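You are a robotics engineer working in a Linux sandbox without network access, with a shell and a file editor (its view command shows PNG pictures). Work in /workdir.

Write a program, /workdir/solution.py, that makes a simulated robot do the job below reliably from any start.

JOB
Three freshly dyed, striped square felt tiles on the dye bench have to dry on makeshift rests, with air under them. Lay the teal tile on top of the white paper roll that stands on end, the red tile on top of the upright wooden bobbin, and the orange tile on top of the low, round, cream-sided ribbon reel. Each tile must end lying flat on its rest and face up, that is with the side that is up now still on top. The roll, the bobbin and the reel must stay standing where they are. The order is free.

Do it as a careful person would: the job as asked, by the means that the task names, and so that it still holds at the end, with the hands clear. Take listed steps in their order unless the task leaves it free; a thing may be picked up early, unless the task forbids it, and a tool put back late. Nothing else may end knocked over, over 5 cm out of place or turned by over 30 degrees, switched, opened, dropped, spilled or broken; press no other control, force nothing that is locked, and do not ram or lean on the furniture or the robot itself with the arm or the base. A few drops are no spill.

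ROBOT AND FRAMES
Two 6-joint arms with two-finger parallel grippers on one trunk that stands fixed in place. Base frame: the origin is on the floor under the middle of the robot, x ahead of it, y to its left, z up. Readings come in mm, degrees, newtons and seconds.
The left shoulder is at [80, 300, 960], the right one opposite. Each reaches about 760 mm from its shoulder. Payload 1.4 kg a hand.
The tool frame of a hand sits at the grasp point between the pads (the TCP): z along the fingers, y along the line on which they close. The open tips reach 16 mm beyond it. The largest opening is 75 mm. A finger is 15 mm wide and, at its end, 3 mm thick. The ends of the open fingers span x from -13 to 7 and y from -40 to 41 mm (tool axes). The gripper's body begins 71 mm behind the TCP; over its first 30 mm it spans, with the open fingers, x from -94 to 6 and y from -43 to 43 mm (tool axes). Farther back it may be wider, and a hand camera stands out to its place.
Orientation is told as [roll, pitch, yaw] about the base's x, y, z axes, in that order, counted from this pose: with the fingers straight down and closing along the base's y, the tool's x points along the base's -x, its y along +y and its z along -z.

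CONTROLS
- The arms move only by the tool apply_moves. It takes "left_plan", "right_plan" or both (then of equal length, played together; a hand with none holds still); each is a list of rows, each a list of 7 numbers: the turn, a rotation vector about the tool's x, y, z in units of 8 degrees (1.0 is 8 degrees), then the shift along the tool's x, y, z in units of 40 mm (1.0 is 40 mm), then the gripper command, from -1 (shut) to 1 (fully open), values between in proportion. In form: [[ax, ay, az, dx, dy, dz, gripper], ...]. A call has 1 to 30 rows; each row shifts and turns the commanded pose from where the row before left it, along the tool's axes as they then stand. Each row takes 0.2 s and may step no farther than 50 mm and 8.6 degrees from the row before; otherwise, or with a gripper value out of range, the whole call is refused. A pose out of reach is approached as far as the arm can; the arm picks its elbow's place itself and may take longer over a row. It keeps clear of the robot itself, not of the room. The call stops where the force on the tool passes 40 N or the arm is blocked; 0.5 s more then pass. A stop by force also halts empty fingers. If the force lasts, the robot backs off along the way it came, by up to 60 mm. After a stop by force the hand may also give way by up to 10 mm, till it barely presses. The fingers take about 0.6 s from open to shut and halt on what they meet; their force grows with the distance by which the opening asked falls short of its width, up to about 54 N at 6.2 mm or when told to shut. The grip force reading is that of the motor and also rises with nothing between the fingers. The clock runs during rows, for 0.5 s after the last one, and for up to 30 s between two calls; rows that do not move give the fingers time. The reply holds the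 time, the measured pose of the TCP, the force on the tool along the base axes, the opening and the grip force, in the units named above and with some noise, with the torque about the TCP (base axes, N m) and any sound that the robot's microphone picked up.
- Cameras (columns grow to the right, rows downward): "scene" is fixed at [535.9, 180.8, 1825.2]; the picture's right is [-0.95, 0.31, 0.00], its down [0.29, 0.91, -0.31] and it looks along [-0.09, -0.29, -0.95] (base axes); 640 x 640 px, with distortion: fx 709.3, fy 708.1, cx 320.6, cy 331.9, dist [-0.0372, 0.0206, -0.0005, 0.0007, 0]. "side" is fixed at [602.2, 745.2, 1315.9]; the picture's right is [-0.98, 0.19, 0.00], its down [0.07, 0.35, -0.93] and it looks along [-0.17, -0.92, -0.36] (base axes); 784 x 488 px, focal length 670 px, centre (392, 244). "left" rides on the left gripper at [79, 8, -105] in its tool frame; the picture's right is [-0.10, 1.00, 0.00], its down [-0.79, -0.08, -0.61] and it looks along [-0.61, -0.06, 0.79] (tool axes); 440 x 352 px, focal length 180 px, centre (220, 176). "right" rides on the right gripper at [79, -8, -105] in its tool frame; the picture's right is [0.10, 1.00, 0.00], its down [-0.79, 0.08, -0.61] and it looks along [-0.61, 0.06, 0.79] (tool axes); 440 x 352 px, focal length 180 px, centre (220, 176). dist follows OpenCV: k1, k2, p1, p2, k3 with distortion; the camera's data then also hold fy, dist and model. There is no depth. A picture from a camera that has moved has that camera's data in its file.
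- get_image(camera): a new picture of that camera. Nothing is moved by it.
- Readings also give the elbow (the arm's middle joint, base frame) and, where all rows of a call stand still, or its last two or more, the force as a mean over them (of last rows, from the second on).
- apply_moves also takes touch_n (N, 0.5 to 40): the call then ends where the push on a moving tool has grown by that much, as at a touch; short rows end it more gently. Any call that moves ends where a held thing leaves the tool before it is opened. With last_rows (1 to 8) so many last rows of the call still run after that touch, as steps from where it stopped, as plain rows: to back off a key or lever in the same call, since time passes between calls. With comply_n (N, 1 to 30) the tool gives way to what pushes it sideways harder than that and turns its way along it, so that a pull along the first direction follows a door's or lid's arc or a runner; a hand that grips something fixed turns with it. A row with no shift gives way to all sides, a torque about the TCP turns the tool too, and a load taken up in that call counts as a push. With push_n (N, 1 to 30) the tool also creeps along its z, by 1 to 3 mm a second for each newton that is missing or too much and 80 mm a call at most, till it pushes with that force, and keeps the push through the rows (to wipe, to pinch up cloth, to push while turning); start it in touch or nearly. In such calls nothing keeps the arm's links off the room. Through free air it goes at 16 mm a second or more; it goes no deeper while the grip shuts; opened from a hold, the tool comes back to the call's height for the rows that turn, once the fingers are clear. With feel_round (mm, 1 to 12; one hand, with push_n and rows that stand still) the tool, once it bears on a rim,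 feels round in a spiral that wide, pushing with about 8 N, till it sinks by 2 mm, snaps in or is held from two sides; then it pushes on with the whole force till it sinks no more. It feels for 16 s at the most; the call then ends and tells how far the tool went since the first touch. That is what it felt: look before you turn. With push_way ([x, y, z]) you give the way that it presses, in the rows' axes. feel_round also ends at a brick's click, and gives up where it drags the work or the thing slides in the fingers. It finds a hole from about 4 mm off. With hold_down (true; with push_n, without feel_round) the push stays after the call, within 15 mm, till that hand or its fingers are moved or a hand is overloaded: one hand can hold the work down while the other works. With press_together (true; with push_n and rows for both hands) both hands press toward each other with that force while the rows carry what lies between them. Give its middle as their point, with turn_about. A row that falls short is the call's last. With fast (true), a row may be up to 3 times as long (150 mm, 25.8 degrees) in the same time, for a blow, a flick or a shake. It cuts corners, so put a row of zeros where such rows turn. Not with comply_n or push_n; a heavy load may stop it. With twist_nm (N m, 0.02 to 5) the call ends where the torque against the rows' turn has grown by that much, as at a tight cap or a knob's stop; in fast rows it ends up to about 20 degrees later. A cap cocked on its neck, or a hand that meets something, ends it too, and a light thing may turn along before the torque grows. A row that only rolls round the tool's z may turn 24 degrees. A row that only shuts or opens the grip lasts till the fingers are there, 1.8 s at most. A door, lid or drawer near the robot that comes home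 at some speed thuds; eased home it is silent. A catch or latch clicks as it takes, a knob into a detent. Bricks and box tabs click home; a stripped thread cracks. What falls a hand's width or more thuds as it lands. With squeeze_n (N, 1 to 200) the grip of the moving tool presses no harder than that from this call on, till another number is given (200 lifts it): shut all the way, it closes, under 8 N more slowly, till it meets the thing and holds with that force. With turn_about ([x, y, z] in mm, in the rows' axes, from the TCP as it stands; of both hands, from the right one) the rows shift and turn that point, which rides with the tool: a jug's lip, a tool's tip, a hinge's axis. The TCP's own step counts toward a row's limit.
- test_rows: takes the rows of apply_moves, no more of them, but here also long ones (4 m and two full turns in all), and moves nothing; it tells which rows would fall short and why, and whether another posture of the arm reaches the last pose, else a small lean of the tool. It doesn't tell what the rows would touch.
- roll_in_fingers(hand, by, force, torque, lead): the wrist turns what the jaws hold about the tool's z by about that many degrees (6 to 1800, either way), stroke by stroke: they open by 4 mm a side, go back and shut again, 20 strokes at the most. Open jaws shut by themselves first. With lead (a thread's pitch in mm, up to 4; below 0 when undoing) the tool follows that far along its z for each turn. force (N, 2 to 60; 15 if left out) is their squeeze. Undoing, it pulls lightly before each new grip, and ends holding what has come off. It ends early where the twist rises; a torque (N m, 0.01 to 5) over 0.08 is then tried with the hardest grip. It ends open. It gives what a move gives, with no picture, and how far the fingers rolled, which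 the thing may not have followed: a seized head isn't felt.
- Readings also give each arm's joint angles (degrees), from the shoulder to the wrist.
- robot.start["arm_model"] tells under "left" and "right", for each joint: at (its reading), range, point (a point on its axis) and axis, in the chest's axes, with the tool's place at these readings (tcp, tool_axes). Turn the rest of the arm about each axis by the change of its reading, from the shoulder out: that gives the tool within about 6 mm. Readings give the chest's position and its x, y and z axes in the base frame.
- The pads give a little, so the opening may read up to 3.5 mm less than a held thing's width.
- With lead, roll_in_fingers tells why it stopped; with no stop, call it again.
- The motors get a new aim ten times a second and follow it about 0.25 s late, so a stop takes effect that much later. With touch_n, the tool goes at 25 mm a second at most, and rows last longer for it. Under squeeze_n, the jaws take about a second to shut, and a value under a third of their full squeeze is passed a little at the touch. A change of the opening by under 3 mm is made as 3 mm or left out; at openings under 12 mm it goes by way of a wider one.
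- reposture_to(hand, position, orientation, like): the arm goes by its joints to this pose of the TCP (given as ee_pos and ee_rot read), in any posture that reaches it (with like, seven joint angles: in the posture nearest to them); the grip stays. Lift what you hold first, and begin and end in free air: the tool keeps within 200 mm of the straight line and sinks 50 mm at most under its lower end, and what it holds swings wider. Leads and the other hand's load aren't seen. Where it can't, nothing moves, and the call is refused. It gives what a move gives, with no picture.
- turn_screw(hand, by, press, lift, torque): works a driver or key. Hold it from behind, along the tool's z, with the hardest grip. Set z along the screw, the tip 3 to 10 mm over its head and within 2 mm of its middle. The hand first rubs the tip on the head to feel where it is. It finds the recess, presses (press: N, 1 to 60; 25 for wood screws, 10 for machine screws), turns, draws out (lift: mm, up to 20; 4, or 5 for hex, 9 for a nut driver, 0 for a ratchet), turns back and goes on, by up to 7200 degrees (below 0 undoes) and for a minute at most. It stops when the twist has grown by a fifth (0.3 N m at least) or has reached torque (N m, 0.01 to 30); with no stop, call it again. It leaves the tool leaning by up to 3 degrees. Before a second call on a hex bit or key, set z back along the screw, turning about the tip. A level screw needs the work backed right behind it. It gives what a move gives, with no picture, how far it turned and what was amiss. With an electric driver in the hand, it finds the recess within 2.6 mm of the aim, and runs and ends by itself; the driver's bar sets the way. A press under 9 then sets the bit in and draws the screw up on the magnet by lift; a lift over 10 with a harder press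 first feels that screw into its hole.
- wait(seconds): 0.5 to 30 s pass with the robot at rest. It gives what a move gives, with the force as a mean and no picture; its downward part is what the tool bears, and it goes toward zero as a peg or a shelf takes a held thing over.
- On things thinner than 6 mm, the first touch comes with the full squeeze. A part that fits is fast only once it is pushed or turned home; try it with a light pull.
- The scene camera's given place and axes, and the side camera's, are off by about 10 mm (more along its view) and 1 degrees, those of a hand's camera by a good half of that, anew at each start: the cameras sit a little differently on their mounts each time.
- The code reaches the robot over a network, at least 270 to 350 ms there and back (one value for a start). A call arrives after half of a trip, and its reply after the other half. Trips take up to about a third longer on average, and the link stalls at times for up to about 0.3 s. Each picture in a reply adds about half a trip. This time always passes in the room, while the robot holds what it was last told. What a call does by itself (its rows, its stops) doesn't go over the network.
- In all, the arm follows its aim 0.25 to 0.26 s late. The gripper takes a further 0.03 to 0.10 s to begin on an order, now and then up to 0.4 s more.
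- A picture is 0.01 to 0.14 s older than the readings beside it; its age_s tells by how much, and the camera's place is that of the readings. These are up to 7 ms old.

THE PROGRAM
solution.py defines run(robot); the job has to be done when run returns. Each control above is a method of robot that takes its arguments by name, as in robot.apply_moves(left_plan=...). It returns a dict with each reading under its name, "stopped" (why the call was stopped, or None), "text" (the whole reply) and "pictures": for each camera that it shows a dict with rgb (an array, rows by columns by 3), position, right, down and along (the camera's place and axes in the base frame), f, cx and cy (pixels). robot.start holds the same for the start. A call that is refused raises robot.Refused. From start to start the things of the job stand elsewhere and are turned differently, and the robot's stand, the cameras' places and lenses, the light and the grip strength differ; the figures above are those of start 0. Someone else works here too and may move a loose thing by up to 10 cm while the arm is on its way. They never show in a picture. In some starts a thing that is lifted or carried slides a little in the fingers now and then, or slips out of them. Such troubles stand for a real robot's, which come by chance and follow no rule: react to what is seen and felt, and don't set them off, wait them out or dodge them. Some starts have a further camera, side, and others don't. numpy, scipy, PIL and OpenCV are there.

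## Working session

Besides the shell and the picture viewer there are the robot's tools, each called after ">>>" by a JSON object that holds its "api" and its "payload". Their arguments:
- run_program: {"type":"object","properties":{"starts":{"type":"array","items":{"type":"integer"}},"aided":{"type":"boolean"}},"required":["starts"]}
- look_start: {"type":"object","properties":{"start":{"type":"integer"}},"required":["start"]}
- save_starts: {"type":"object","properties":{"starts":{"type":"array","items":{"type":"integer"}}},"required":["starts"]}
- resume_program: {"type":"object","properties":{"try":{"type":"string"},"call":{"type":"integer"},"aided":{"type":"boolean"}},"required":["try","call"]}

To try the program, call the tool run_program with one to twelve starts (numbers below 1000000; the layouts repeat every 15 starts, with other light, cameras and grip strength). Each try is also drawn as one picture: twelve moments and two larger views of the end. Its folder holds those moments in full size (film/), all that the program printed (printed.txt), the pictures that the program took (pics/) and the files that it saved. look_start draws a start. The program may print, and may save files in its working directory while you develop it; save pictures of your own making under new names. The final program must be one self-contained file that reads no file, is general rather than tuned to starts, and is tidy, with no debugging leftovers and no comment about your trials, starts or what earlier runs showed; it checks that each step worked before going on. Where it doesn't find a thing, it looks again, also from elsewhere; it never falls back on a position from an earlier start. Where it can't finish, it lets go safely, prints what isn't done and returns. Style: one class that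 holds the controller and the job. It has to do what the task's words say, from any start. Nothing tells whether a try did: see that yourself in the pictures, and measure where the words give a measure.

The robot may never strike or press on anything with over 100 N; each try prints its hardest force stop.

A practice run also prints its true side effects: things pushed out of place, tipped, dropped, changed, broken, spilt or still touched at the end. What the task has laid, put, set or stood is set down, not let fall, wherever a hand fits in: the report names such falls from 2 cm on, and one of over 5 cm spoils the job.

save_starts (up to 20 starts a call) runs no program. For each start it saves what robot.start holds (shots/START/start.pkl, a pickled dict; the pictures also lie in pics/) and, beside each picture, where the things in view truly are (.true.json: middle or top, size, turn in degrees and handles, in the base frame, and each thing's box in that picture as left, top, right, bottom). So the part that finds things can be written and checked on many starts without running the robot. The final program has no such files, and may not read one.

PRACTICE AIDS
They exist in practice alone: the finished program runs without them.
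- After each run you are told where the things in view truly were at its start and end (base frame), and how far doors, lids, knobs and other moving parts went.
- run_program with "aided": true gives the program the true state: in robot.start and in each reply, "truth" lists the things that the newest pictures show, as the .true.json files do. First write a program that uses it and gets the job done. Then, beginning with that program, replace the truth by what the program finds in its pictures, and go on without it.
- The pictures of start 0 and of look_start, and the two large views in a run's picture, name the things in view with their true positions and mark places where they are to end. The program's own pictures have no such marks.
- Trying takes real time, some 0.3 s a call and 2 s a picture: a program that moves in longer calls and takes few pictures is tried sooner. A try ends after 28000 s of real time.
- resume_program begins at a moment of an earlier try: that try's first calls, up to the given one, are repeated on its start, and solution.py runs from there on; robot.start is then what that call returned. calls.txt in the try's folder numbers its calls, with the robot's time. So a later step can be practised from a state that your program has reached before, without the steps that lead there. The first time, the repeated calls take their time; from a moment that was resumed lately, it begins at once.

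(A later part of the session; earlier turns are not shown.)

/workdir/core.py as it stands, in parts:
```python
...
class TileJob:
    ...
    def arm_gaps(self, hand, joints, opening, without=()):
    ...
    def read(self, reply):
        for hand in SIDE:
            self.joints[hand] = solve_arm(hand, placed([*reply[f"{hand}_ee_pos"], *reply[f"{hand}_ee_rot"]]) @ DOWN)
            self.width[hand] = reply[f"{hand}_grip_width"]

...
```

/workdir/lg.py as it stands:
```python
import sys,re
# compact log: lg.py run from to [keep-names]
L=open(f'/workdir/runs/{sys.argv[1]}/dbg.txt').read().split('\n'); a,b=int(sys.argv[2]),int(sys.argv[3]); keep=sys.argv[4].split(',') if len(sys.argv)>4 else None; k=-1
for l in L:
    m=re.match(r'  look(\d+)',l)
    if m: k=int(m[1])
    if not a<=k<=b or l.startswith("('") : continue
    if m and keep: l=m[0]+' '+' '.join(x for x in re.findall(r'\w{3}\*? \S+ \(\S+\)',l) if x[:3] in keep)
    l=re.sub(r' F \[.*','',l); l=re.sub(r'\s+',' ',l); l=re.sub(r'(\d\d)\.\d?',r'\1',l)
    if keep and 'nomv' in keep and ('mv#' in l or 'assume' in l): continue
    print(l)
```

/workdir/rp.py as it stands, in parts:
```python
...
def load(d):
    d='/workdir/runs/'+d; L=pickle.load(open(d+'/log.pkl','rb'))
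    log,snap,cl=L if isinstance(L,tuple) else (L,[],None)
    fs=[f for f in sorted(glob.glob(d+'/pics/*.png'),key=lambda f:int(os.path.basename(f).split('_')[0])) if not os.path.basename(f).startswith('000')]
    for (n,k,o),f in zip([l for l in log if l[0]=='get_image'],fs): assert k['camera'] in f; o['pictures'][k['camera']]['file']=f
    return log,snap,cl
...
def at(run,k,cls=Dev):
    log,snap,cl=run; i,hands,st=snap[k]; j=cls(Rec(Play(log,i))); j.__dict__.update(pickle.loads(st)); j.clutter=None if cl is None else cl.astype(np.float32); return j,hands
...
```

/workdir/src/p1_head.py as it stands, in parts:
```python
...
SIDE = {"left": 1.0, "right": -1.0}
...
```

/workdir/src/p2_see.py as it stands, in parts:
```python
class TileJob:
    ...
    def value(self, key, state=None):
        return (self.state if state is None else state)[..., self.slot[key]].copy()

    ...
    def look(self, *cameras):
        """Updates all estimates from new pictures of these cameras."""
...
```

>>> {"api": "run_program", "payload": {"starts": [0,1,2,3,4,5,6,7,8,9], "aided": true}}

```text
start 0: the program ran to its end; ended at 307 s after 157 calls; force stops 0; side effects: none; picture: runs/014_start0/film.png
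truly, at the start (base frame, mm): felted coaster middle [450.0, -217.0, 883.0], turned -99.0 degrees; spare till roll middle [693.0, -109.0, 905.0], turned 25.0 degrees; felted coaster middle [437.0, -53.0, 883.0], turned -100.0 degrees; wooden bobbin middle [613.0, -121.0, 915.0], turned -160.0 degrees; felted coaster middle [443.0, 116.0, 883.0], turned 133.0 degrees; ribbon reel middle [594.0, 90.0, 893.0], turned -145.0 degrees; wool skein middle [460.0, 450.0, 900.0], turned 90.0 degrees; wool skein middle [525.0, 450.0, 900.0], turned 90.0 degrees; sponge middle [470.0, -550.0, 896.0]; indigo vat start key middle [606.0, 275.0, 929.0], slid to -0.0 (shut 0.0, open 6.0); dye bench undyed drawer middle [580.0, 300.0, 743.0], slid to 0.0 (shut 0.0, open 328.0); indigo vat power switch middle [605.0, 470.0, 929.0], turned to -12.0 degrees (shut -12.0, open 12.0); drying cabinet door middle [587.0, -425.0, 1093.0], turned to 0.0 degrees (shut 0.0, open 105.0); dye bench indigo drawer middle [580.0, 300.0, 618.0], slid to 0.0 (shut 0.0, open 328.0); indigo vat middle [720.0, 370.0, 965.0], turned -90.0 degrees
truly, at the end (base frame, mm): felted coaster middle [693.0, -110.0, 933.0], turned -71.0 degrees; spare till roll middle [693.0, -109.0, 905.0], turned 25.0 degrees; felted coaster middle [612.0, -121.0, 953.0], turned -109.0 degrees; wooden bobbin middle [613.0, -121.0, 915.0], turned -160.0 degrees; felted coaster middle [594.0, 91.0, 909.0], turned 92.0 degrees; ribbon reel middle [594.0, 90.0, 893.0], turned -145.0 degrees; sponge middle [470.0, -550.0, 896.0]; drying cabinet door middle [587.0, -425.0, 1093.0], turned to 0.0 degrees (shut 0.0, open 105.0); indigo vat start key middle [606.0, 275.0, 929.0], slid to -0.0 (shut 0.0, open 6.0)
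truly, parts that move: indigo vat start key slides from 0 (shut) to 6 (open) mm: -0 at the start, -0 to -0 on the way, -0 at the end; dye bench undyed drawer slides from 0 (shut) to 328 (open) mm: 0 at the start, 0 to 0 on the way, 0 at the end; indigo vat power switch turns from -12 (shut) to 12 (open) degrees: -12 at the start, -12 to -12 on the way, -12 at the end; drying cabinet door turns from 0 (shut) to 105 (open) degrees: 0 at the start, 0 to 0 on the way, 0 at the end; dye bench indigo drawer slides from 0 (shut) to 328 (open) mm: 0 at the start, 0 to 0 on the way, 0 at the end; indigo vat lid turns from 0 (shut) to 95 (open) degrees: -0 at the start, -0 to -0 on the way, -0 at the end

start 1: the program ran to its end; ended at 318 s after 158 calls; force stops 0; side effects: none; picture: runs/014_start1/film.png
truly, at the start (base frame, mm): felted coaster middle [506.0, -342.0, 883.0], turned -35.0 degrees; spare till roll middle [678.0, -84.0, 905.0], turned 15.0 degrees; felted coaster middle [442.0, -34.0, 883.0], turned -140.0 degrees; wooden bobbin middle [615.0, 50.0, 915.0], turned 131.0 degrees; felted coaster middle [465.0, 167.0, 883.0], turned 57.0 degrees; ribbon reel middle [640.0, 159.0, 893.0], turned -59.0 degrees; sponge middle [470.0, -550.0, 896.0]; wool skein middle [460.0, 450.0, 900.0], turned 90.0 degrees; wool skein middle [525.0, 450.0, 900.0], turned 90.0 degrees; indigo vat start key middle [606.0, 275.0, 929.0], slid to -0.0 (shut 0.0, open 6.0); dye bench undyed drawer middle [580.0, 300.0, 743.0], slid to 0.0 (shut 0.0, open 328.0); indigo vat power switch middle [605.0, 470.0, 929.0], turned to -12.0 degrees (shut -12.0, open 12.0); drying cabinet door middle [587.0, -425.0, 1093.0], turned to 0.0 degrees (shut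 0.0, open 105.0); dye bench indigo drawer middle [580.0, 300.0, 618.0], slid to 0.0 (shut 0.0, open 328.0); indigo vat middle [720.0, 370.0, 965.0], turned -90.0 degrees
truly, at the end (base frame, mm): felted coaster middle [673.0, -86.0, 933.0], turned 8.0 degrees; spare till roll middle [678.0, -84.0, 905.0], turned 15.0 degrees; felted coaster middle [615.0, 53.0, 953.0], turned -83.0 degrees; wooden bobbin middle [615.0, 50.0, 915.0], turned 131.0 degrees; felted coaster middle [640.0, 158.0, 909.0], turned 0.0 degrees; ribbon reel middle [640.0, 159.0, 893.0], turned -59.0 degrees; wool skein middle [460.0, 450.0, 900.0], turned 90.0 degrees; sponge middle [470.0, -550.0, 896.0]; wool skein middle [525.0, 450.0, 900.0], turned 90.0 degrees; drying cabinet door middle [587.0, -425.0, 1093.0], turned to 0.0 degrees (shut 0.0, open 105.0); indigo vat start key middle [606.0, 275.0, 929.0], slid to -0.0 (shut 0.0, open 6.0); indigo vat power switch middle [605.0, 470.0, 929.0], turned to -12.0 degrees (shut -12.0, open 12.0)
truly, parts that move: indigo vat start key slides from 0 (shut) to 6 (open) mm: -0 at the start, -0 to -0 on the way, -0 at the end; dye bench undyed drawer slides from 0 (shut) to 328 (open) mm: 0 at the start, 0 to 0 on the way, 0 at the end; indigo vat power switch turns from -12 (shut) to 12 (open) degrees: -12 at the start, -12 to -12 on the way, -12 at the end; drying cabinet door turns from 0 (shut) to 105 (open) degrees: 0 at the start, 0 to 0 on the way, 0 at the end; dye bench indigo drawer slides from 0 (shut) to 328 (open) mm: 0 at the start, 0 to 0 on the way, 0 at the end; indigo vat lid turns from 0 (shut) to 95 (open) degrees: -0 at the start, -0 to -0 on the way, -0 at the end; drying cabinet power switch turns from -12 (shut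) to 12 (open) degrees: -12 at the start, -12 to -12 on the way, -12 at the end; drying cabinet start key slides from 0 (shut) to 6 (open) mm: -0 at the start, -0 to -0 on the way, -0 at the end

start 2: the program ran to its end; ended at 381 s after 186 calls; force stops 0; side effects: none; picture: runs/014_start2/film.png
truly, at the start (base frame, mm): felted coaster middle [496.0, -209.0, 883.0], turned 106.0 degrees; spare till roll middle [645.0, -142.0, 905.0], turned 133.0 degrees; felted coaster middle [431.0, 13.0, 883.0], turned 172.0 degrees; wooden bobbin middle [596.0, -43.0, 915.0], turned 99.0 degrees; felted coaster middle [439.0, 196.0, 883.0], turned -51.0 degrees; ribbon reel middle [689.0, 180.0, 893.0], turned 130.0 degrees; wool skein middle [460.0, 500.0, 900.0], turned 90.0 degrees; sponge middle [470.0, -500.0, 896.0]; wool skein middle [525.0, 500.0, 900.0], turned 90.0 degrees; indigo vat start key middle [606.0, 325.0, 929.0], slid to -0.0 (shut 0.0, open 6.0); dye bench undyed drawer middle [580.0, 350.0, 743.0], slid to 0.0 (shut 0.0, open 328.0); drying cabinet door middle [587.0, -375.0, 1093.0], turned to 0.0 degrees (shut 0.0, open 105.0); indigo vat power switch middle [605.0, 520.0, 929.0], turned to -12.0 degrees (shut -12.0, open 12.0); dye bench indigo drawer middle [580.0, 350.0, 618.0], slid to 0.0 (shut 0.0, open 328.0); indigo vat middle [720.0, 420.0, 965.0], turned -90.0 degrees
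truly, at the end (base frame, mm): felted coaster middle [636.0, -133.0, 933.0], turned 147.0 degrees; spare till roll middle [645.0, -142.0, 905.0], turned 133.0 degrees; felted coaster middle [599.0, -43.0, 953.0], turned 169.0 degrees; wooden bobbin middle [596.0, -43.0, 915.0], turned 99.0 degrees; felted coaster middle [687.0, 183.0, 909.0], turned -78.0 degrees; ribbon reel middle [689.0, 180.0, 893.0], turned 130.0 degrees; wool skein middle [460.0, 500.0, 900.0], turned 90.0 degrees; sponge middle [470.0, -500.0, 896.0]; wool skein middle [525.0, 500.0, 900.0], turned 90.0 degrees; drying cabinet door middle [587.0, -375.0, 1093.0], turned to 0.0 degrees (shut 0.0, open 105.0); indigo vat start key middle [606.0, 325.0, 929.0], slid to -0.0 (shut 0.0, open 6.0)
truly, parts that move: indigo vat start key slides from 0 (shut) to 6 (open) mm: -0 at the start, -0 to -0 on the way, -0 at the end; dye bench undyed drawer slides from 0 (shut) to 328 (open) mm: 0 at the start, 0 to 0 on the way, 0 at the end; drying cabinet door turns from 0 (shut) to 105 (open) degrees: 0 at the start, 0 to 0 on the way, 0 at the end; indigo vat power switch turns from -12 (shut) to 12 (open) degrees: -12 at the start, -12 to -12 on the way, -12 at the end; dye bench indigo drawer slides from 0 (shut) to 328 (open) mm: 0 at the start, 0 to 0 on the way, 0 at the end; indigo vat lid turns from 0 (shut) to 95 (open) degrees: -0 at the start, -0 to -0 on the way, -0 at the end; drying cabinet start key slides from 0 (shut) to 6 (open) mm: -0 at the start, -0 to -0 on the way, -0 at the end; drying cabinet power switch turns from -12 (shut) to 12 (open) degrees: -12 at the start, -12 to -12 on the way, -12 at the end
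The teal tile: it does not lie flat on its rest.
The teal tile: no fingertip can reach it.
The teal tile: no fingertip can reach it.
The teal tile: no fingertip can reach it.
Not done: the teal tile does not lie on the roll.

start 3: the program ran to its end; ended at 734 s after 361 calls; force stops 0; side effects: bobbin tipped; bobbin was pushed out of place; picture: runs/014_start3/film.png
truly, at the start (base frame, mm): felted coaster middle [472.0, -304.0, 883.0], turned 57.0 degrees; spare till roll middle [685.0, -118.0, 905.0], turned -164.0 degrees; felted coaster middle [476.0, -36.0, 883.0], turned -145.0 degrees; wooden bobbin middle [589.0, -162.0, 915.0], turned -22.0 degrees; felted coaster middle [460.0, 248.0, 883.0], turned -131.0 degrees; ribbon reel middle [635.0, 76.0, 893.0], turned 12.0 degrees; wool skein middle [460.0, 450.0, 900.0], turned 90.0 degrees; wool skein middle [525.0, 450.0, 900.0], turned 90.0 degrees; sponge middle [470.0, -550.0, 896.0]; indigo vat start key middle [606.0, 275.0, 929.0], slid to -0.0 (shut 0.0, open 6.0); dye bench undyed drawer middle [580.0, 300.0, 743.0], slid to 0.0 (shut 0.0, open 328.0); indigo vat power switch middle [605.0, 470.0, 929.0], turned to -12.0 degrees (shut -12.0, open 12.0); drying cabinet door middle [587.0, -425.0, 1093.0], turned to 0.0 degrees (shut 0.0, open 105.0); dye bench indigo drawer middle [580.0, 300.0, 618.0], slid to 0.0 (shut 0.0, open 328.0); indigo vat middle [720.0, 370.0, 965.0], turned -90.0 degrees
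truly, at the end (base frame, mm): felted coaster middle [705.0, -176.0, 911.0], turned 16.0 degrees; spare till roll middle [685.0, -118.0, 905.0], turned -164.0 degrees; felted coaster middle [569.0, -165.0, 922.0], turned -164.0 degrees; wooden bobbin middle [588.0, -154.0, 903.0], turned 57.0 degrees; felted coaster middle [632.0, 72.0, 909.0], turned -112.0 degrees; ribbon reel middle [635.0, 76.0, 893.0], turned 12.0 degrees; wool skein middle [460.0, 450.0, 900.0], turned 90.0 degrees; sponge middle [470.0, -550.0, 896.0]; wool skein middle [525.0, 450.0, 900.0], turned 90.0 degrees; drying cabinet door middle [587.0, -425.0, 1093.0], turned to 0.0 degrees (shut 0.0, open 105.0); indigo vat start key middle [606.0, 275.0, 929.0], slid to -0.0 (shut 0.0, open 6.0)
truly, parts that move: indigo vat start key slides from 0 (shut) to 6 (open) mm: -0 at the start, -0 to -0 on the way, -0 at the end; dye bench undyed drawer slides from 0 (shut) to 328 (open) mm: 0 at the start, 0 to 0 on the way, 0 at the end; indigo vat power switch turns from -12 (shut) to 12 (open) degrees: -12 at the start, -12 to -12 on the way, -12 at the end; drying cabinet door turns from 0 (shut) to 105 (open) degrees: 0 at the start, 0 to 0 on the way, 0 at the end; dye bench indigo drawer slides from 0 (shut) to 328 (open) mm: 0 at the start, 0 to 0 on the way, 0 at the end; indigo vat lid turns from 0 (shut) to 95 (open) degrees: -0 at the start, -0 to -0 on the way, -0 at the end; drying cabinet power switch turns from -12 (shut) to 12 (open) degrees: -12 at the start, -12 to -12 on the way, -12 at the end; drying cabinet start key slides from 0 (shut) to 6 (open) mm: -0 at the start, -0 to -0 on the way, -0 at the end
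The teal tile: it does not lie flat on its rest.
The teal tile: no fingertip can reach it.
The teal tile: no fingertip can reach it.
The teal tile: no fingertip can reach it.
The red tile: it could not be drawn to the edge.
The red tile: it does not lie flat on its rest.
The red tile: it could not be drawn to the edge.
The red tile: it could not be drawn to the edge.
Not done: the teal tile does not lie on the roll.
Not done: the red tile does not lie on the bobbin.

start 4: the program ran to its end; ended at 288 s after 147 calls; force stops 0; side effects: none; picture: runs/014_start4/film.png
truly, at the start (base frame, mm): felted coaster middle [458.0, -266.0, 883.0], turned 169.0 degrees; spare till roll middle [591.0, -154.0, 905.0], turned 36.0 degrees; felted coaster middle [436.0, -100.0, 883.0], turned 160.0 degrees; wooden bobbin middle [640.0, -5.0, 915.0], turned -138.0 degrees; felted coaster middle [481.0, 254.0, 883.0], turned -102.0 degrees; ribbon reel middle [622.0, 89.0, 893.0], turned -179.0 degrees; wool skein middle [460.0, 500.0, 900.0], turned 90.0 degrees; sponge middle [470.0, -500.0, 896.0]; wool skein middle [525.0, 500.0, 900.0], turned 90.0 degrees; indigo vat start key middle [606.0, 325.0, 929.0], slid to -0.0 (shut 0.0, open 6.0); dye bench undyed drawer middle [580.0, 350.0, 743.0], slid to 0.0 (shut 0.0, open 328.0); drying cabinet door middle [587.0, -375.0, 1093.0], turned to 0.0 degrees (shut 0.0, open 105.0); indigo vat power switch middle [605.0, 520.0, 929.0], turned to -12.0 degrees (shut -12.0, open 12.0); dye bench indigo drawer middle [580.0, 350.0, 618.0], slid to 0.0 (shut 0.0, open 328.0); indigo vat middle [720.0, 420.0, 965.0], turned -90.0 degrees
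truly, at the end (base frame, mm): felted coaster middle [590.0, -148.0, 933.0], turned -164.0 degrees; spare till roll middle [591.0, -154.0, 905.0], turned 36.0 degrees; felted coaster middle [639.0, -6.0, 953.0], turned 173.0 degrees; wooden bobbin middle [640.0, -5.0, 915.0], turned -138.0 degrees; felted coaster middle [622.0, 92.0, 909.0], turned -163.0 degrees; ribbon reel middle [622.0, 89.0, 893.0], turned -179.0 degrees; wool skein middle [460.0, 500.0, 900.0], turned 90.0 degrees; sponge middle [470.0, -500.0, 896.0]; drying cabinet door middle [587.0, -375.0, 1093.0], turned to 0.0 degrees (shut 0.0, open 105.0); indigo vat start key middle [606.0, 325.0, 929.0], slid to -0.0 (shut 0.0, open 6.0)
truly, parts that move: indigo vat start key slides from 0 (shut) to 6 (open) mm: -0 at the start, -0 to -0 on the way, -0 at the end; dye bench undyed drawer slides from 0 (shut) to 328 (open) mm: 0 at the start, 0 to 0 on the way, 0 at the end; drying cabinet door turns from 0 (shut) to 105 (open) degrees: 0 at the start, 0 to 0 on the way, 0 at the end; indigo vat power switch turns from -12 (shut) to 12 (open) degrees: -12 at the start, -12 to -12 on the way, -12 at the end; dye bench indigo drawer slides from 0 (shut) to 328 (open) mm: 0 at the start, 0 to 0 on the way, 0 at the end; indigo vat lid turns from 0 (shut) to 95 (open) degrees: -0 at the start, -0 to -0 on the way, -0 at the end; drying cabinet start key slides from 0 (shut) to 6 (open) mm: -0 at the start, -0 to -0 on the way, -0 at the end; drying cabinet power switch turns from -12 (shut) to 12 (open) degrees: -12 at the start, -12 to -12 on the way, -12 at the end

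start 5: the program ran to its end; ended at 326 s after 166 calls; force stops 0; side effects: none; picture: runs/014_start5/film.png
truly, at the start (base frame, mm): felted coaster middle [490.0, -202.0, 883.0], turned -72.0 degrees; spare till roll middle [606.0, -45.0, 905.0], turned 19.0 degrees; felted coaster middle [475.0, 42.0, 883.0], turned 95.0 degrees; wooden bobbin middle [660.0, 45.0, 915.0], turned 15.0 degrees; felted coaster middle [483.0, 197.0, 883.0], turned 69.0 degrees; ribbon reel middle [679.0, 183.0, 893.0], turned 24.0 degrees; sponge middle [470.0, -450.0, 896.0]; wool skein middle [460.0, 550.0, 900.0], turned 90.0 degrees; indigo vat start key middle [606.0, 375.0, 929.0], slid to -0.0 (shut 0.0, open 6.0); dye bench undyed drawer middle [580.0, 400.0, 743.0], slid to 0.0 (shut 0.0, open 328.0); wool skein middle [525.0, 550.0, 900.0], turned 90.0 degrees; drying cabinet door middle [587.0, -325.0, 1093.0], turned to 0.0 degrees (shut 0.0, open 105.0); dye bench indigo drawer middle [580.0, 400.0, 618.0], slid to 0.0 (shut 0.0, open 328.0); indigo vat power switch middle [605.0, 570.0, 929.0], turned to -12.0 degrees (shut -12.0, open 12.0)
truly, at the end (base frame, mm): felted coaster middle [606.0, -46.0, 933.0], turned -18.0 degrees; spare till roll middle [606.0, -45.0, 905.0], turned 19.0 degrees; felted coaster middle [660.0, 45.0, 953.0], turned 89.0 degrees; wooden bobbin middle [659.0, 45.0, 915.0], turned 15.0 degrees; felted coaster middle [676.0, 182.0, 909.0], turned 33.0 degrees; ribbon reel middle [679.0, 183.0, 893.0], turned 25.0 degrees; sponge middle [470.0, -450.0, 896.0]; wool skein middle [460.0, 550.0, 900.0], turned 90.0 degrees; wool skein middle [525.0, 550.0, 900.0], turned 90.0 degrees; drying cabinet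 door middle [587.0, -325.0, 1093.0], turned to 0.0 degrees (shut 0.0, open 105.0); indigo vat start key middle [606.0, 375.0, 929.0], slid to -0.0 (shut 0.0, open 6.0)
truly, parts that move: indigo vat start key slides from 0 (shut) to 6 (open) mm: -0 at the start, -0 to -0 on the way, -0 at the end; dye bench undyed drawer slides from 0 (shut) to 328 (open) mm: 0 at the start, 0 to 0 on the way, 0 at the end; drying cabinet door turns from 0 (shut) to 105 (open) degrees: 0 at the start, 0 to 0 on the way, 0 at the end; dye bench indigo drawer slides from 0 (shut) to 328 (open) mm: 0 at the start, 0 to 0 on the way, 0 at the end; indigo vat power switch turns from -12 (shut) to 12 (open) degrees: -12 at the start, -12 to -12 on the way, -12 at the end; drying cabinet power switch turns from -12 (shut) to 12 (open) degrees: -12 at the start, -12 to -12 on the way, -12 at the end; indigo vat lid turns from 0 (shut) to 95 (open) degrees: -0 at the start, -0 to -0 on the way, -0 at the end; drying cabinet start key slides from 0 (shut) to 6 (open) mm: -0 at the start, -0 to -0 on the way, -0 at the end

start 6: the program ran to its end; ended at 499 s after 232 calls; force stops 0; side effects: none; picture: runs/014_start6/film.png
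truly, at the start (base frame, mm): felted coaster middle [450.0, -312.0, 883.0], turned -104.0 degrees; spare till roll middle [674.0, -224.0, 905.0], turned -80.0 degrees; felted coaster middle [534.0, -137.0, 883.0], turned 115.0 degrees; wooden bobbin middle [592.0, -260.0, 915.0], turned 178.0 degrees; felted coaster middle [473.0, 157.0, 883.0], turned -173.0 degrees; ribbon reel middle [706.0, -20.0, 893.0], turned -15.0 degrees; wool skein middle [460.0, 350.0, 900.0], turned 90.0 degrees; sponge middle [470.0, -650.0, 896.0]; wool skein middle [525.0, 350.0, 900.0], turned 90.0 degrees; indigo vat power switch middle [605.0, 370.0, 929.0], turned to -12.0 degrees (shut -12.0, open 12.0); dye bench undyed drawer middle [580.0, 200.0, 743.0], slid to 0.0 (shut 0.0, open 328.0); indigo vat start key middle [606.0, 175.0, 929.0], slid to -0.0 (shut 0.0, open 6.0); drying cabinet door middle [587.0, -525.0, 1093.0], turned to 0.0 degrees (shut 0.0, open 105.0); dye bench indigo drawer middle [580.0, 200.0, 618.0], slid to 0.0 (shut 0.0, open 328.0); indigo vat middle [720.0, 270.0, 965.0], turned -90.0 degrees
truly, at the end (base frame, mm): felted coaster middle [686.0, -218.0, 933.0], turned -63.0 degrees; spare till roll middle [674.0, -224.0, 905.0], turned -80.0 degrees; felted coaster middle [611.0, -256.0, 953.0], turned 113.0 degrees; wooden bobbin middle [613.0, -255.0, 915.0], turned 177.0 degrees; felted coaster middle [705.0, -21.0, 909.0], turned 115.0 degrees; ribbon reel middle [706.0, -20.0, 893.0], turned -15.0 degrees; wool skein middle [460.0, 350.0, 900.0], turned 90.0 degrees; wool skein middle [525.0, 350.0, 900.0], turned 90.0 degrees; sponge middle [470.0, -650.0, 896.0]; indigo vat power switch middle [605.0, 370.0, 929.0], turned to -12.0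 degrees (shut -12.0, open 12.0); drying cabinet door middle [587.0, -525.0, 1093.0], turned to 0.0 degrees (shut 0.0, open 105.0)
truly, parts that move: indigo vat power switch turns from -12 (shut) to 12 (open) degrees: -12 at the start, -12 to -12 on the way, -12 at the end; dye bench undyed drawer slides from 0 (shut) to 328 (open) mm: 0 at the start, 0 to 0 on the way, 0 at the end; indigo vat start key slides from 0 (shut) to 6 (open) mm: -0 at the start, -0 to -0 on the way, -0 at the end; drying cabinet door turns from 0 (shut) to 105 (open) degrees: 0 at the start, 0 to 0 on the way, 0 at the end; dye bench indigo drawer slides from 0 (shut) to 328 (open) mm: 0 at the start, 0 to 0 on the way, 0 at the end; indigo vat lid turns from 0 (shut) to 95 (open) degrees: -0 at the start, -0 to -0 on the way, -0 at the end; dye bench cochineal drawer slides from 0 (shut) to 328 (open) mm: 0 at the start, 0 to 0 on the way, 0 at the end
The teal tile: it could not be brought over its rest.

start 7: the program ran to its end; ended at 467 s after 220 calls; force stops 0; side effects: mug rug tipped; picture: runs/014_start7/film.png
truly, at the start (base frame, mm): felted coaster middle [447.0, -214.0, 883.0], turned -176.0 degrees; spare till roll middle [570.0, -100.0, 905.0], turned -78.0 degrees; felted coaster middle [434.0, -26.0, 883.0], turned 27.0 degrees; wooden bobbin middle [613.0, -15.0, 915.0], turned 171.0 degrees; felted coaster middle [499.0, 150.0, 883.0], turned 144.0 degrees; ribbon reel middle [666.0, 188.0, 893.0], turned -169.0 degrees; sponge middle [470.0, -450.0, 896.0]; wool skein middle [460.0, 550.0, 900.0], turned 90.0 degrees; indigo vat start key middle [606.0, 375.0, 929.0], slid to -0.0 (shut 0.0, open 6.0); dye bench undyed drawer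 middle [580.0, 400.0, 743.0], slid to 0.0 (shut 0.0, open 328.0); wool skein middle [525.0, 550.0, 900.0], turned 90.0 degrees; drying cabinet door middle [587.0, -325.0, 1093.0], turned to 0.0 degrees (shut 0.0, open 105.0); dye bench indigo drawer middle [580.0, 400.0, 618.0], slid to 0.0 (shut 0.0, open 328.0); indigo vat power switch middle [605.0, 570.0, 929.0], turned to -12.0 degrees (shut -12.0, open 12.0)
truly, at the end (base frame, mm): felted coaster middle [566.0, -95.0, 933.0], turned -136.0 degrees; spare till roll middle [570.0, -100.0, 905.0], turned -79.0 degrees; felted coaster middle [662.0, 14.0, 935.0], turned 25.0 degrees; wooden bobbin middle [627.0, -32.0, 915.0], turned 170.0 degrees; felted coaster middle [665.0, 186.0, 909.0], turned 125.0 degrees; ribbon reel middle [666.0, 188.0, 893.0], turned -169.0 degrees; sponge middle [470.0, -450.0, 896.0]; wool skein middle [460.0, 550.0, 900.0], turned 90.0 degrees; wool skein middle [525.0, 550.0, 900.0], turned 90.0 degrees; drying cabinet door middle [587.0, -325.0, 1093.0], turned to 0.0 degrees (shut 0.0, open 105.0); indigo vat start key middle [606.0, 375.0, 929.0], slid to -0.0 (shut 0.0, open 6.0)
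truly, parts that move: indigo vat start key slides from 0 (shut) to 6 (open) mm: -0 at the start, -0 to -0 on the way, -0 at the end; dye bench undyed drawer slides from 0 (shut) to 328 (open) mm: 0 at the start, 0 to 0 on the way, 0 at the end; drying cabinet door turns from 0 (shut) to 105 (open) degrees: 0 at the start, 0 to 0 on the way, 0 at the end; dye bench indigo drawer slides from 0 (shut) to 328 (open) mm: 0 at the start, 0 to 0 on the way, 0 at the end; indigo vat power switch turns from -12 (shut) to 12 (open) degrees: -12 at the start, -12 to -12 on the way, -12 at the end; drying cabinet power switch turns from -12 (shut) to 12 (open) degrees: -12 at the start, -12 to -12 on the way, -12 at the end; indigo vat lid turns from 0 (shut) to 95 (open) degrees: -0 at the start, -0 to -0 on the way, -0 at the end; drying cabinet start key slides from 0 (shut) to 6 (open) mm: -0 at the start, -0 to -0 on the way, -0 at the end
The red tile: it does not lie flat on its rest.
The red tile: no fingertip can reach it.
The red tile: no fingertip can reach it.
The red tile: no fingertip can reach it.
Not done: the red tile does not lie on the bobbin.

start 8: the program ran to its end; ended at 408 s after 229 calls; force stops 6, the hardest at 43 N; side effects: none; picture: runs/014_start8/film.png
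truly, at the start (base frame, mm): felted coaster middle [439.0, -290.0, 883.0], turned -71.0 degrees; spare till roll middle [633.0, -178.0, 905.0], turned -108.0 degrees; felted coaster middle [479.0, -73.0, 883.0], turned 51.0 degrees; wooden bobbin middle [596.0, -25.0, 915.0], turned 178.0 degrees; felted coaster middle [392.0, 259.0, 883.0], turned -179.0 degrees; ribbon reel middle [641.0, 102.0, 893.0], turned 45.0 degrees; sponge middle [420.0, -550.0, 896.0]; wool skein middle [410.0, 450.0, 900.0], turned 90.0 degrees; wool skein middle [475.0, 450.0, 900.0], turned 90.0 degrees; indigo vat start key middle [556.0, 275.0, 929.0], slid to -0.0 (shut 0.0, open 6.0); dye bench undyed drawer middle [530.0, 300.0, 743.0], slid to 0.0 (shut 0.0, open 328.0); indigo vat power switch middle [555.0, 470.0, 929.0], turned to -12.0 degrees (shut -12.0, open 12.0); dye bench indigo drawer middle [530.0, 300.0, 618.0], slid to 0.0 (shut 0.0, open 328.0); drying cabinet door middle [537.0, -425.0, 1093.0], turned to 0.0 degrees (shut 0.0, open 105.0); indigo vat middle [670.0, 370.0, 965.0], turned -90.0 degrees; indigo vat lid middle [699.0, 370.0, 1057.0], turned to -0.0 degrees (shut 0.0, open 95.0)
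truly, at the end (base frame, mm): felted coaster middle [360.0, -292.0, 883.0], turned -67.0 degrees; spare till roll middle [633.0, -178.0, 905.0], turned -108.0 degrees; felted coaster middle [362.0, -79.0, 883.0], turned 61.0 degrees; wooden bobbin middle [596.0, -25.0, 915.0], turned 178.0 degrees; felted coaster middle [353.0, 263.0, 883.0], turned -179.0 degrees; ribbon reel middle [641.0, 102.0, 893.0], turned 45.0 degrees; wool skein middle [410.0, 450.0, 900.0], turned 90.0 degrees; wool skein middle [475.0, 450.0, 900.0], turned 90.0 degrees; sponge middle [420.0, -550.0, 896.0]; indigo vat start key middle [556.0, 275.0, 929.0], slid to -0.0 (shut 0.0, open 6.0); drying cabinet door middle [537.0, -425.0, 1093.0], turned to 0.0 degrees (shut 0.0, open 105.0); indigo vat power switch middle [555.0, 470.0, 929.0], turned to -12.0 degrees (shut -12.0, open 12.0); dye bench undyed drawer middle [530.0, 300.0, 743.0], slid to 0.0 (shut 0.0, open 328.0)
truly, parts that move: indigo vat start key slides from 0 (shut) to 6 (open) mm: -0 at the start, -0 to -0 on the way, -0 at the end; dye bench undyed drawer slides from 0 (shut) to 328 (open) mm: 0 at the start, 0 to 0 on the way, 0 at the end; indigo vat power switch turns from -12 (shut) to 12 (open) degrees: -12 at the start, -12 to -12 on the way, -12 at the end; dye bench indigo drawer slides from 0 (shut) to 328 (open) mm: 0 at the start, 0 to 0 on the way, 0 at the end; drying cabinet door turns from 0 (shut) to 105 (open) degrees: 0 at the start, 0 to 0 on the way, 0 at the end; indigo vat lid turns from 0 (shut) to 95 (open) degrees: -0 at the start, -0 to -0 on the way, -0 at the end
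The orange tile: the fingers do not get around it.
The orange tile: the fingers do not get around it.
The orange tile: the fingers do not get around it.
The orange tile: the fingers do not get around it.
The teal tile: the fingers do not get around it.
The teal tile: the fingers do not get around it.
The teal tile: the fingers do not get around it.
The teal tile: the fingers do not get around it.
The red tile: the left arm stopped: stopped in row 6 (left hand): the force on the tool passed its limit at 40 N (the readings are from after the stop); the commanded pose is now the measured one.
The red tile: the right arm stopped: stopped in row 9 (right hand): the force on the tool passed its limit at 43 N (the readings are from after the stop); the commanded pose is now the measured one.
The red tile: the right arm stopped: stopped in row 8 (right hand): the force on the tool passed its limit at 40 N (the readings are from after the stop); the commanded pose is now the measured one.
The red tile: the right arm stopped: stopped in row 8 (right hand): the force on the tool passed its limit at 40 N (the readings are from after the stop); the commanded pose is now the measured one.
Not done: the orange tile does not lie on the reel.
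Not done: the teal tile does not lie on the roll.
Not done: the red tile does not lie on the bobbin.

start 9: the program ran to its end; ended at 317 s after 159 calls; force stops 0; side effects: none; picture: runs/014_start9/film.png
truly, at the start (base frame, mm): felted coaster middle [509.0, -292.0, 883.0], turned 4.0 degrees; spare till roll middle [690.0, -191.0, 905.0], turned -19.0 degrees; felted coaster middle [497.0, -45.0, 883.0], turned -58.0 degrees; wooden bobbin middle [671.0, -36.0, 915.0], turned -126.0 degrees; felted coaster middle [439.0, 170.0, 883.0], turned -135.0 degrees; ribbon reel middle [629.0, 121.0, 893.0], turned -31.0 degrees; wool skein middle [460.0, 450.0, 900.0], turned 90.0 degrees; wool skein middle [525.0, 450.0, 900.0], turned 90.0 degrees; sponge middle [470.0, -550.0, 896.0]; indigo vat start key middle [606.0, 275.0, 929.0], slid to -0.0 (shut 0.0, open 6.0); dye bench undyed drawer middle [580.0, 300.0, 743.0], slid to 0.0 (shut 0.0, open 328.0); indigo vat power switch middle [605.0, 470.0, 929.0], turned to -12.0 degrees (shut -12.0, open 12.0); drying cabinet door middle [587.0, -425.0, 1093.0], turned to 0.0 degrees (shut 0.0, open 105.0); dye bench indigo drawer middle [580.0, 300.0, 618.0], slid to 0.0 (shut 0.0, open 328.0); indigo vat middle [720.0, 370.0, 965.0], turned -90.0 degrees
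truly, at the end (base frame, mm): felted coaster middle [687.0, -186.0, 933.0], turned -2.0 degrees; spare till roll middle [690.0, -191.0, 905.0], turned -19.0 degrees; felted coaster middle [667.0, -35.0, 953.0], turned -99.0 degrees; wooden bobbin middle [671.0, -36.0, 915.0], turned -126.0 degrees; felted coaster middle [629.0, 121.0, 909.0], turned -159.0 degrees; ribbon reel middle [629.0, 121.0, 893.0], turned -31.0 degrees; wool skein middle [460.0, 450.0, 900.0], turned 90.0 degrees; wool skein middle [525.0, 450.0, 900.0], turned 90.0 degrees; sponge middle [470.0, -550.0, 896.0]; drying cabinet door middle [587.0, -425.0, 1093.0], turned to 0.0 degrees (shut 0.0, open 105.0); indigo vat start key middle [606.0, 275.0, 929.0], slid to -0.0 (shut 0.0, open 6.0)
truly, parts that move: indigo vat start key slides from 0 (shut) to 6 (open) mm: -0 at the start, -0 to -0 on the way, -0 at the end; dye bench undyed drawer slides from 0 (shut) to 328 (open) mm: 0 at the start, 0 to 0 on the way, 0 at the end; indigo vat power switch turns from -12 (shut) to 12 (open) degrees: -12 at the start, -12 to -12 on the way, -12 at the end; drying cabinet door turns from 0 (shut) to 105 (open) degrees: 0 at the start, 0 to 0 on the way, 0 at the end; dye bench indigo drawer slides from 0 (shut) to 328 (open) mm: 0 at the start, 0 to 0 on the way, 0 at the end; indigo vat lid turns from 0 (shut) to 95 (open) degrees: -0 at the start, -0 to -0 on the way, -0 at the end
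```

```bash
cd /workdir; python3 lg.py 014_start8 3 13 ora | cut -c1-150; grep -m8 -o "edge.*" runs/014_start8/dbg.txt; python3 rp.py 014_start8 3 6 >/dev/null
```

```text
 look3 ora 2,-3 (0.9)
 assume edge [330 0. 880 0. 0. 0.]
 mv#15 l n27 to [192 341 984] err [ 2.1 -0. 1.4] w 75
 mv#16 r n12 to [ 350 -190 1040] err [ 0.2 -1.3 0.8] w 75
 look4 ora 1,-4 (0.9)
 mv#18 r n6 to [ 361 -240 1113] err [ 1.4 1.4 -0.9] w 75
 look5 ora 0,-5 (0.0)
 mv#20 r n17 to [ 416 -203 998] err [-0.1 2.4 0.8] w 75
 look6 ora -3,-2 (1.0)
 mv#23 r n23 to [ 184 -340 986] err [-3.5 0.1 -0.6] w 75
scene [ 4.1 2.2 -8.4 0.3 -0.7 0.5] [5. 4.1 3.3 0.2 0.3 0.1]
edge [327 0. 880 0. 0. -0. ] [2.3 0. 0. 0. 0. 0. ]
PLAN orange left -1 x=350 y=258 turn=58 ahead=60 beside=19 pinch_heading=-58 pinch_tilt=32 lay_heading=1.6 lay_tilt=18 off_x=-2.2 off_y=-0.3 release=3
STROKE 0.29222655931265556 dx=17 dy=-0.7 lean=6.6 roll=-32 left
 mv#24 l n19 to [402 258 931] err [-2.5 0.3 -1.7] w 0.0
 look7 ora -1,-4 (0.8)
 mv#27 l n3 to [404 256 911] err [-1.1 -0.4 -0.5] w 0.0
 mv#28 l n5 to [404 256 891] err [-1.3 1.5 9. ] w 0.0
 mv#29 l n11 to [366 261 900] err [ 4.5 -1.7 -0. ] w 0.0
 assume orange [364 256 883 -0. 0. 1.1]
 look8 ora -2,-3 (0.7)
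 mv#32 l n5 to [355 261 901] err [ 4.3 -0.8 -0.2] w 0.0
 assume orange [352 259 883 -0. 0. 0.6]
 look9 ora -2,-3 (0.7)
 mv#35 l n7 to [360 260 941] err [1.7 0.6 0.5] w 0.0
 look10 ora -2,-3 (0.8)
PLAN orange left -1 x=351 y=260 turn=58 ahead=61 beside=18 pinch_heading=-58 pinch_tilt=32 lay_heading=-10 lay_tilt=18 off_x=-2.3 off_y=0.8 release=30
 mv#38 l n21 to [255 329 923 ] err [0.5 0. 1.2] w 45
 look11 ora -0,-4 (1.0)
 mv#41 l n6 to [257 328 883 ] err [-0.6 -1.4 0.5] w 45
 look12 ora -0,-4 (1.0)
 mv#44 l n9 to [305 301 883 ] err [-10 5.9 4.3] w 45
 mv#45 l n3 to [305 301 883 ] err [-10 5.6 3.8] w 46
RECOVER Setback('the fingers do not get around it')
 mv#46 l n9 to [257 328 883 ] err [ 1.3 1.1 -1.1] w 45
 look13 ora -0,-4 (1.0)
PLAN orange left 1 x=354 y=258 turn=-55 ahead=62 beside=-13 pinch_heading=55 pinch_tilt=32 lay_heading=-11 lay_tilt=18 off_x=-1.7 off_y=-0.2 release=3
PLAN orange left 1 x=352 y=259 turn=-54 ahead=61 beside=-11 pinch_heading=55 pinch_tilt=31 lay_heading=-9.8 lay_tilt=18 off_x=-2.0 off_y=0.0 release=3
 mv#51 l n29 to [259 189 923 ] err [ 0.3 2.1 -3. ] w 45
edge 0.0 (0.0) 0.8s
edge 0.0 (0.0) 0.3s
edge 0.0 (0.0) 0.2s
edge 0.0 (0.0) 0.9s
edge [330.   0. 880.   0.   0.   0.]
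edge 331.5 (0.0) 0.3s
edge 330.0 (0.0) 0.2s
edge 327.8 (0.8) 0.4s
```

View /workdir/v/a.png

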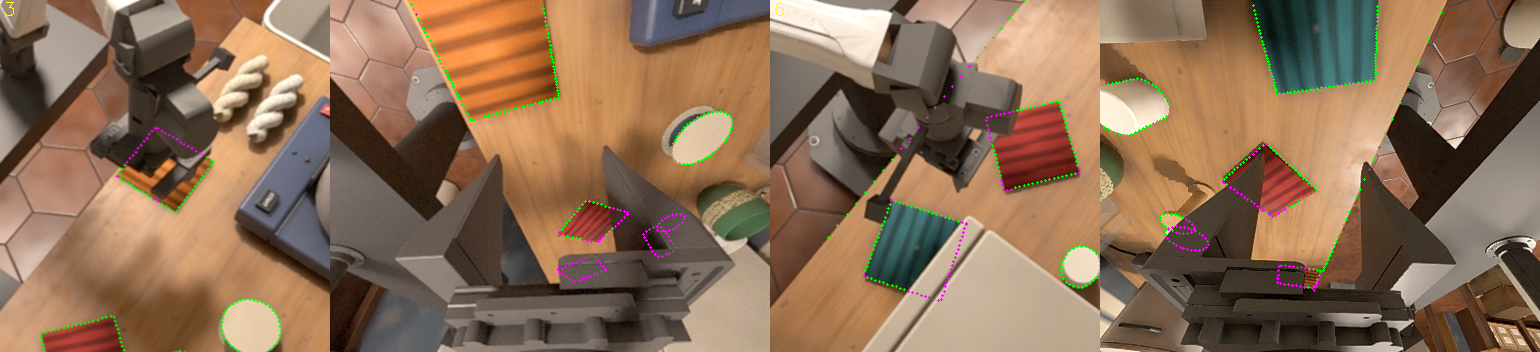

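```bash
cd /workdir && grep -B2 RECOVER runs/014_start8/dbg.txt | grep "mv#\|!!" | cut -c1-130 | head -30; python3 - <<'EOF'
from rp import *
run=load('014_start8'); log=run[0]
print(log[45][2]['text'][:900])
j,h=at(run,12); j.look(*h); j.read(log[45][2]); print(j.joints['left'],j.arm_gaps('left',j.joints['left'],46.))
for k in j.slot:
    if k[0] in SIDE: print(k,j.value(k))
EOF
python3 rp.py 014_start8 11 12 >/dev/null
```

```text
    mv#44 l n9 to [305.4 301.6 883. ] err [-10.5   5.9   4.3] w 45.9 F [-15.6, 7.1, 4.9]
    mv#45 l n3 to [305.4 301.6 883. ] err [-10.6   5.6   3.8] w 46.2 F [-13.1, 8.9, 10.7]
    mv#61 l n10 to [308.4 215.8 883. ] err [-11.5  -7.1   3. ] w 46.2 F [-8.9, -7.7, 2.5]
    mv#62 l n3 to [308.4 215.8 883. ] err [-11.3  -6.9   3. ] w 46.2 F [-14.1, -1.5, 4.9]
    mv#75 l n10 to [307.4 214.7 883. ] err [-11.6  -9.1   3.6] w 46.2 F [-11.4, -9.1, 3.6]
    mv#76 l n4 to [307.4 214.7 883. ] err [-11.7  -9.    3.6] w 46.2 F [-14.7, -9.4, 4.3]
    mv#89 l n10 to [306.5 216.4 883. ] err [-14.1  -6.7   4.5] w 46.2 F [-13.8, -8.6, 2.3]
    mv#90 l n4 to [306.5 216.4 883. ] err [-14.4  -6.9   4.4] w 46.2 F [-14.2, -4.1, 5.8]
    mv#119 r n10 to [ 301.4 -276.   883. ] err [-16.6   7.3   6.5] w 46.5 F [-15.8, 12.7, 7.7]
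    mv#120 r n4 to [ 301.4 -276.   883. ] err [-16.8   6.9   6.3] w 46.5 F [-19.6, 7.6, 9.8]
    mv#132 r n9 to [ 302.2 -276.4  883. ] err [-17.4   5.4   6.2] w 46.5 F [-17.2, 9.5, 9.6]
    mv#133 r n4 to [ 302.2 -276.4  883. ] err [-18.5   5.6   5.7] w 46.5 F [-16.7, 8.1, 7.7]
    mv#145 r n9 to [ 303.4 -273.5  883. ] err [-16.1   4.3   6.2] w 46.2 F [-19.4, 10.9, 10.9]
    mv#146 r n4 to [ 303.4 -273.5  883. ] err [-16.    4.    6.5] w 46.5 F [-21.6, 7.0, 11.3]
    mv#159 r n9 to [ 304.4 -273.7  883. ] err [-19.9  -9.4   1.4] w 46.5 F [-12.9, 3.2, 4.5]
    mv#160 r n5 to [ 304.4 -273.7  883. ] err [-20.6 -11.3   1.2] w 46.5 F [-15.0, 2.2, 3.5]
  !! 189 stopped in row 6 (left hand): the force on the tool passed its limit at 40 N (the readings are from after the stop); the 
  !! 199 stopped in row 9 (right hand): the force on the tool passed its limit at 43 N (the readings are from after the stop); the
  !! 213 stopped in row 8 (right hand): the force on the tool passed its limit at 40 N (the readings are from after the stop); the
  !! 222 stopped in row 8 (right hand): the force on the tool passed its limit at 40 N (the readings are from after the stop); the
time_s: 91.7
left_ee_pos: [287.4, 307.7, 880.0]
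left_ee_rot: [-54.1, 3.6, 31.1]
left_ft_force: [-13.1, 8.9, 10.7]
left_torque: [1.06, -0.59, 2.14]
left_grip_width: 46.2
left_grasp_force: 0.1
left_joint angles: [-36.5, 12.7, 0.0, 133.6, 44.7, 36.6, -9.2]
left_elbow: [123.1, 346.0, 1217.9]
right_ee_pos: [184.3, -346.7, 985.0]
right_ee_rot: [-0.2, -4.6, -19.9]
right_ft_force: [2.0, 0.4, 1.6]
right_torque: [-0.02, 0.03, 0.07]
right_grip_width: 75.0
right_grasp_force: 0.0
right_joint angles: [-20.3, -25.4, 0.0, 122.5, 78.3, 90.1, -0.4]
right_elbow: [-28.0, -268.0, 1197.9]
left joints allow a turn about the tool's z of: [110.0, -140.0]
chest position: [-0.3, 0.1, 959.9]
chest axes: [[1.0, 0.0, 0.0005], [0.0, 1.0, -0.0001], [-0.0005, 0.0001, 1.0]]
  look0 sl ora -0,-4 (1.0) tea 0,-3 (0.6) red -0,-2 (0.8) ree -0,-3 (0.8) rol 0,-1 (0.9) bob 0,-1 (0.9) edge 330.5 (0.8) 0.5s
[-36.6  12.7 133.6  44.8  36.6  -9.2] {'bench': np.float32(-2.741211), 'clutter': np.float32(28.711027), 'trunk': np.float32(37.810364), 'reel': np.float32(330.82397), 'orange': np.float32(10.0802), 'bobbin': np.float32(396.9756), 'red': np.float32(324.3415), 'teal': np.float32(530.46704), 'roll': np.float32(540.9658)}
('left', 'offset') [-0.4 -0.6  0.3 -0.5 -1.6  0.4]
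('left', 'play') [-0.3 -0.1 -0.3 -0.3 -0.4 -0.2]
('left', 'tool') [-0.2 -2.7  2.3  0.2 -0.6 -3.3]
('left', 'mount') [-1.5  2.3  8.5 -0.2 -0.  -0.3]
('right', 'offset') [-1.7  1.5  0.2  0.8 -1.5  0.2]
('right', 'play') [-0.5 -0.  -0.   0.1 -0.5 -0.1]
('right', 'tool') [-0.6  1.7 -4.6 -1.2 -0.3  2.3]
('right', 'mount') [ 4.5 -2.3  2.7  0.1  0.3  0.3]
```

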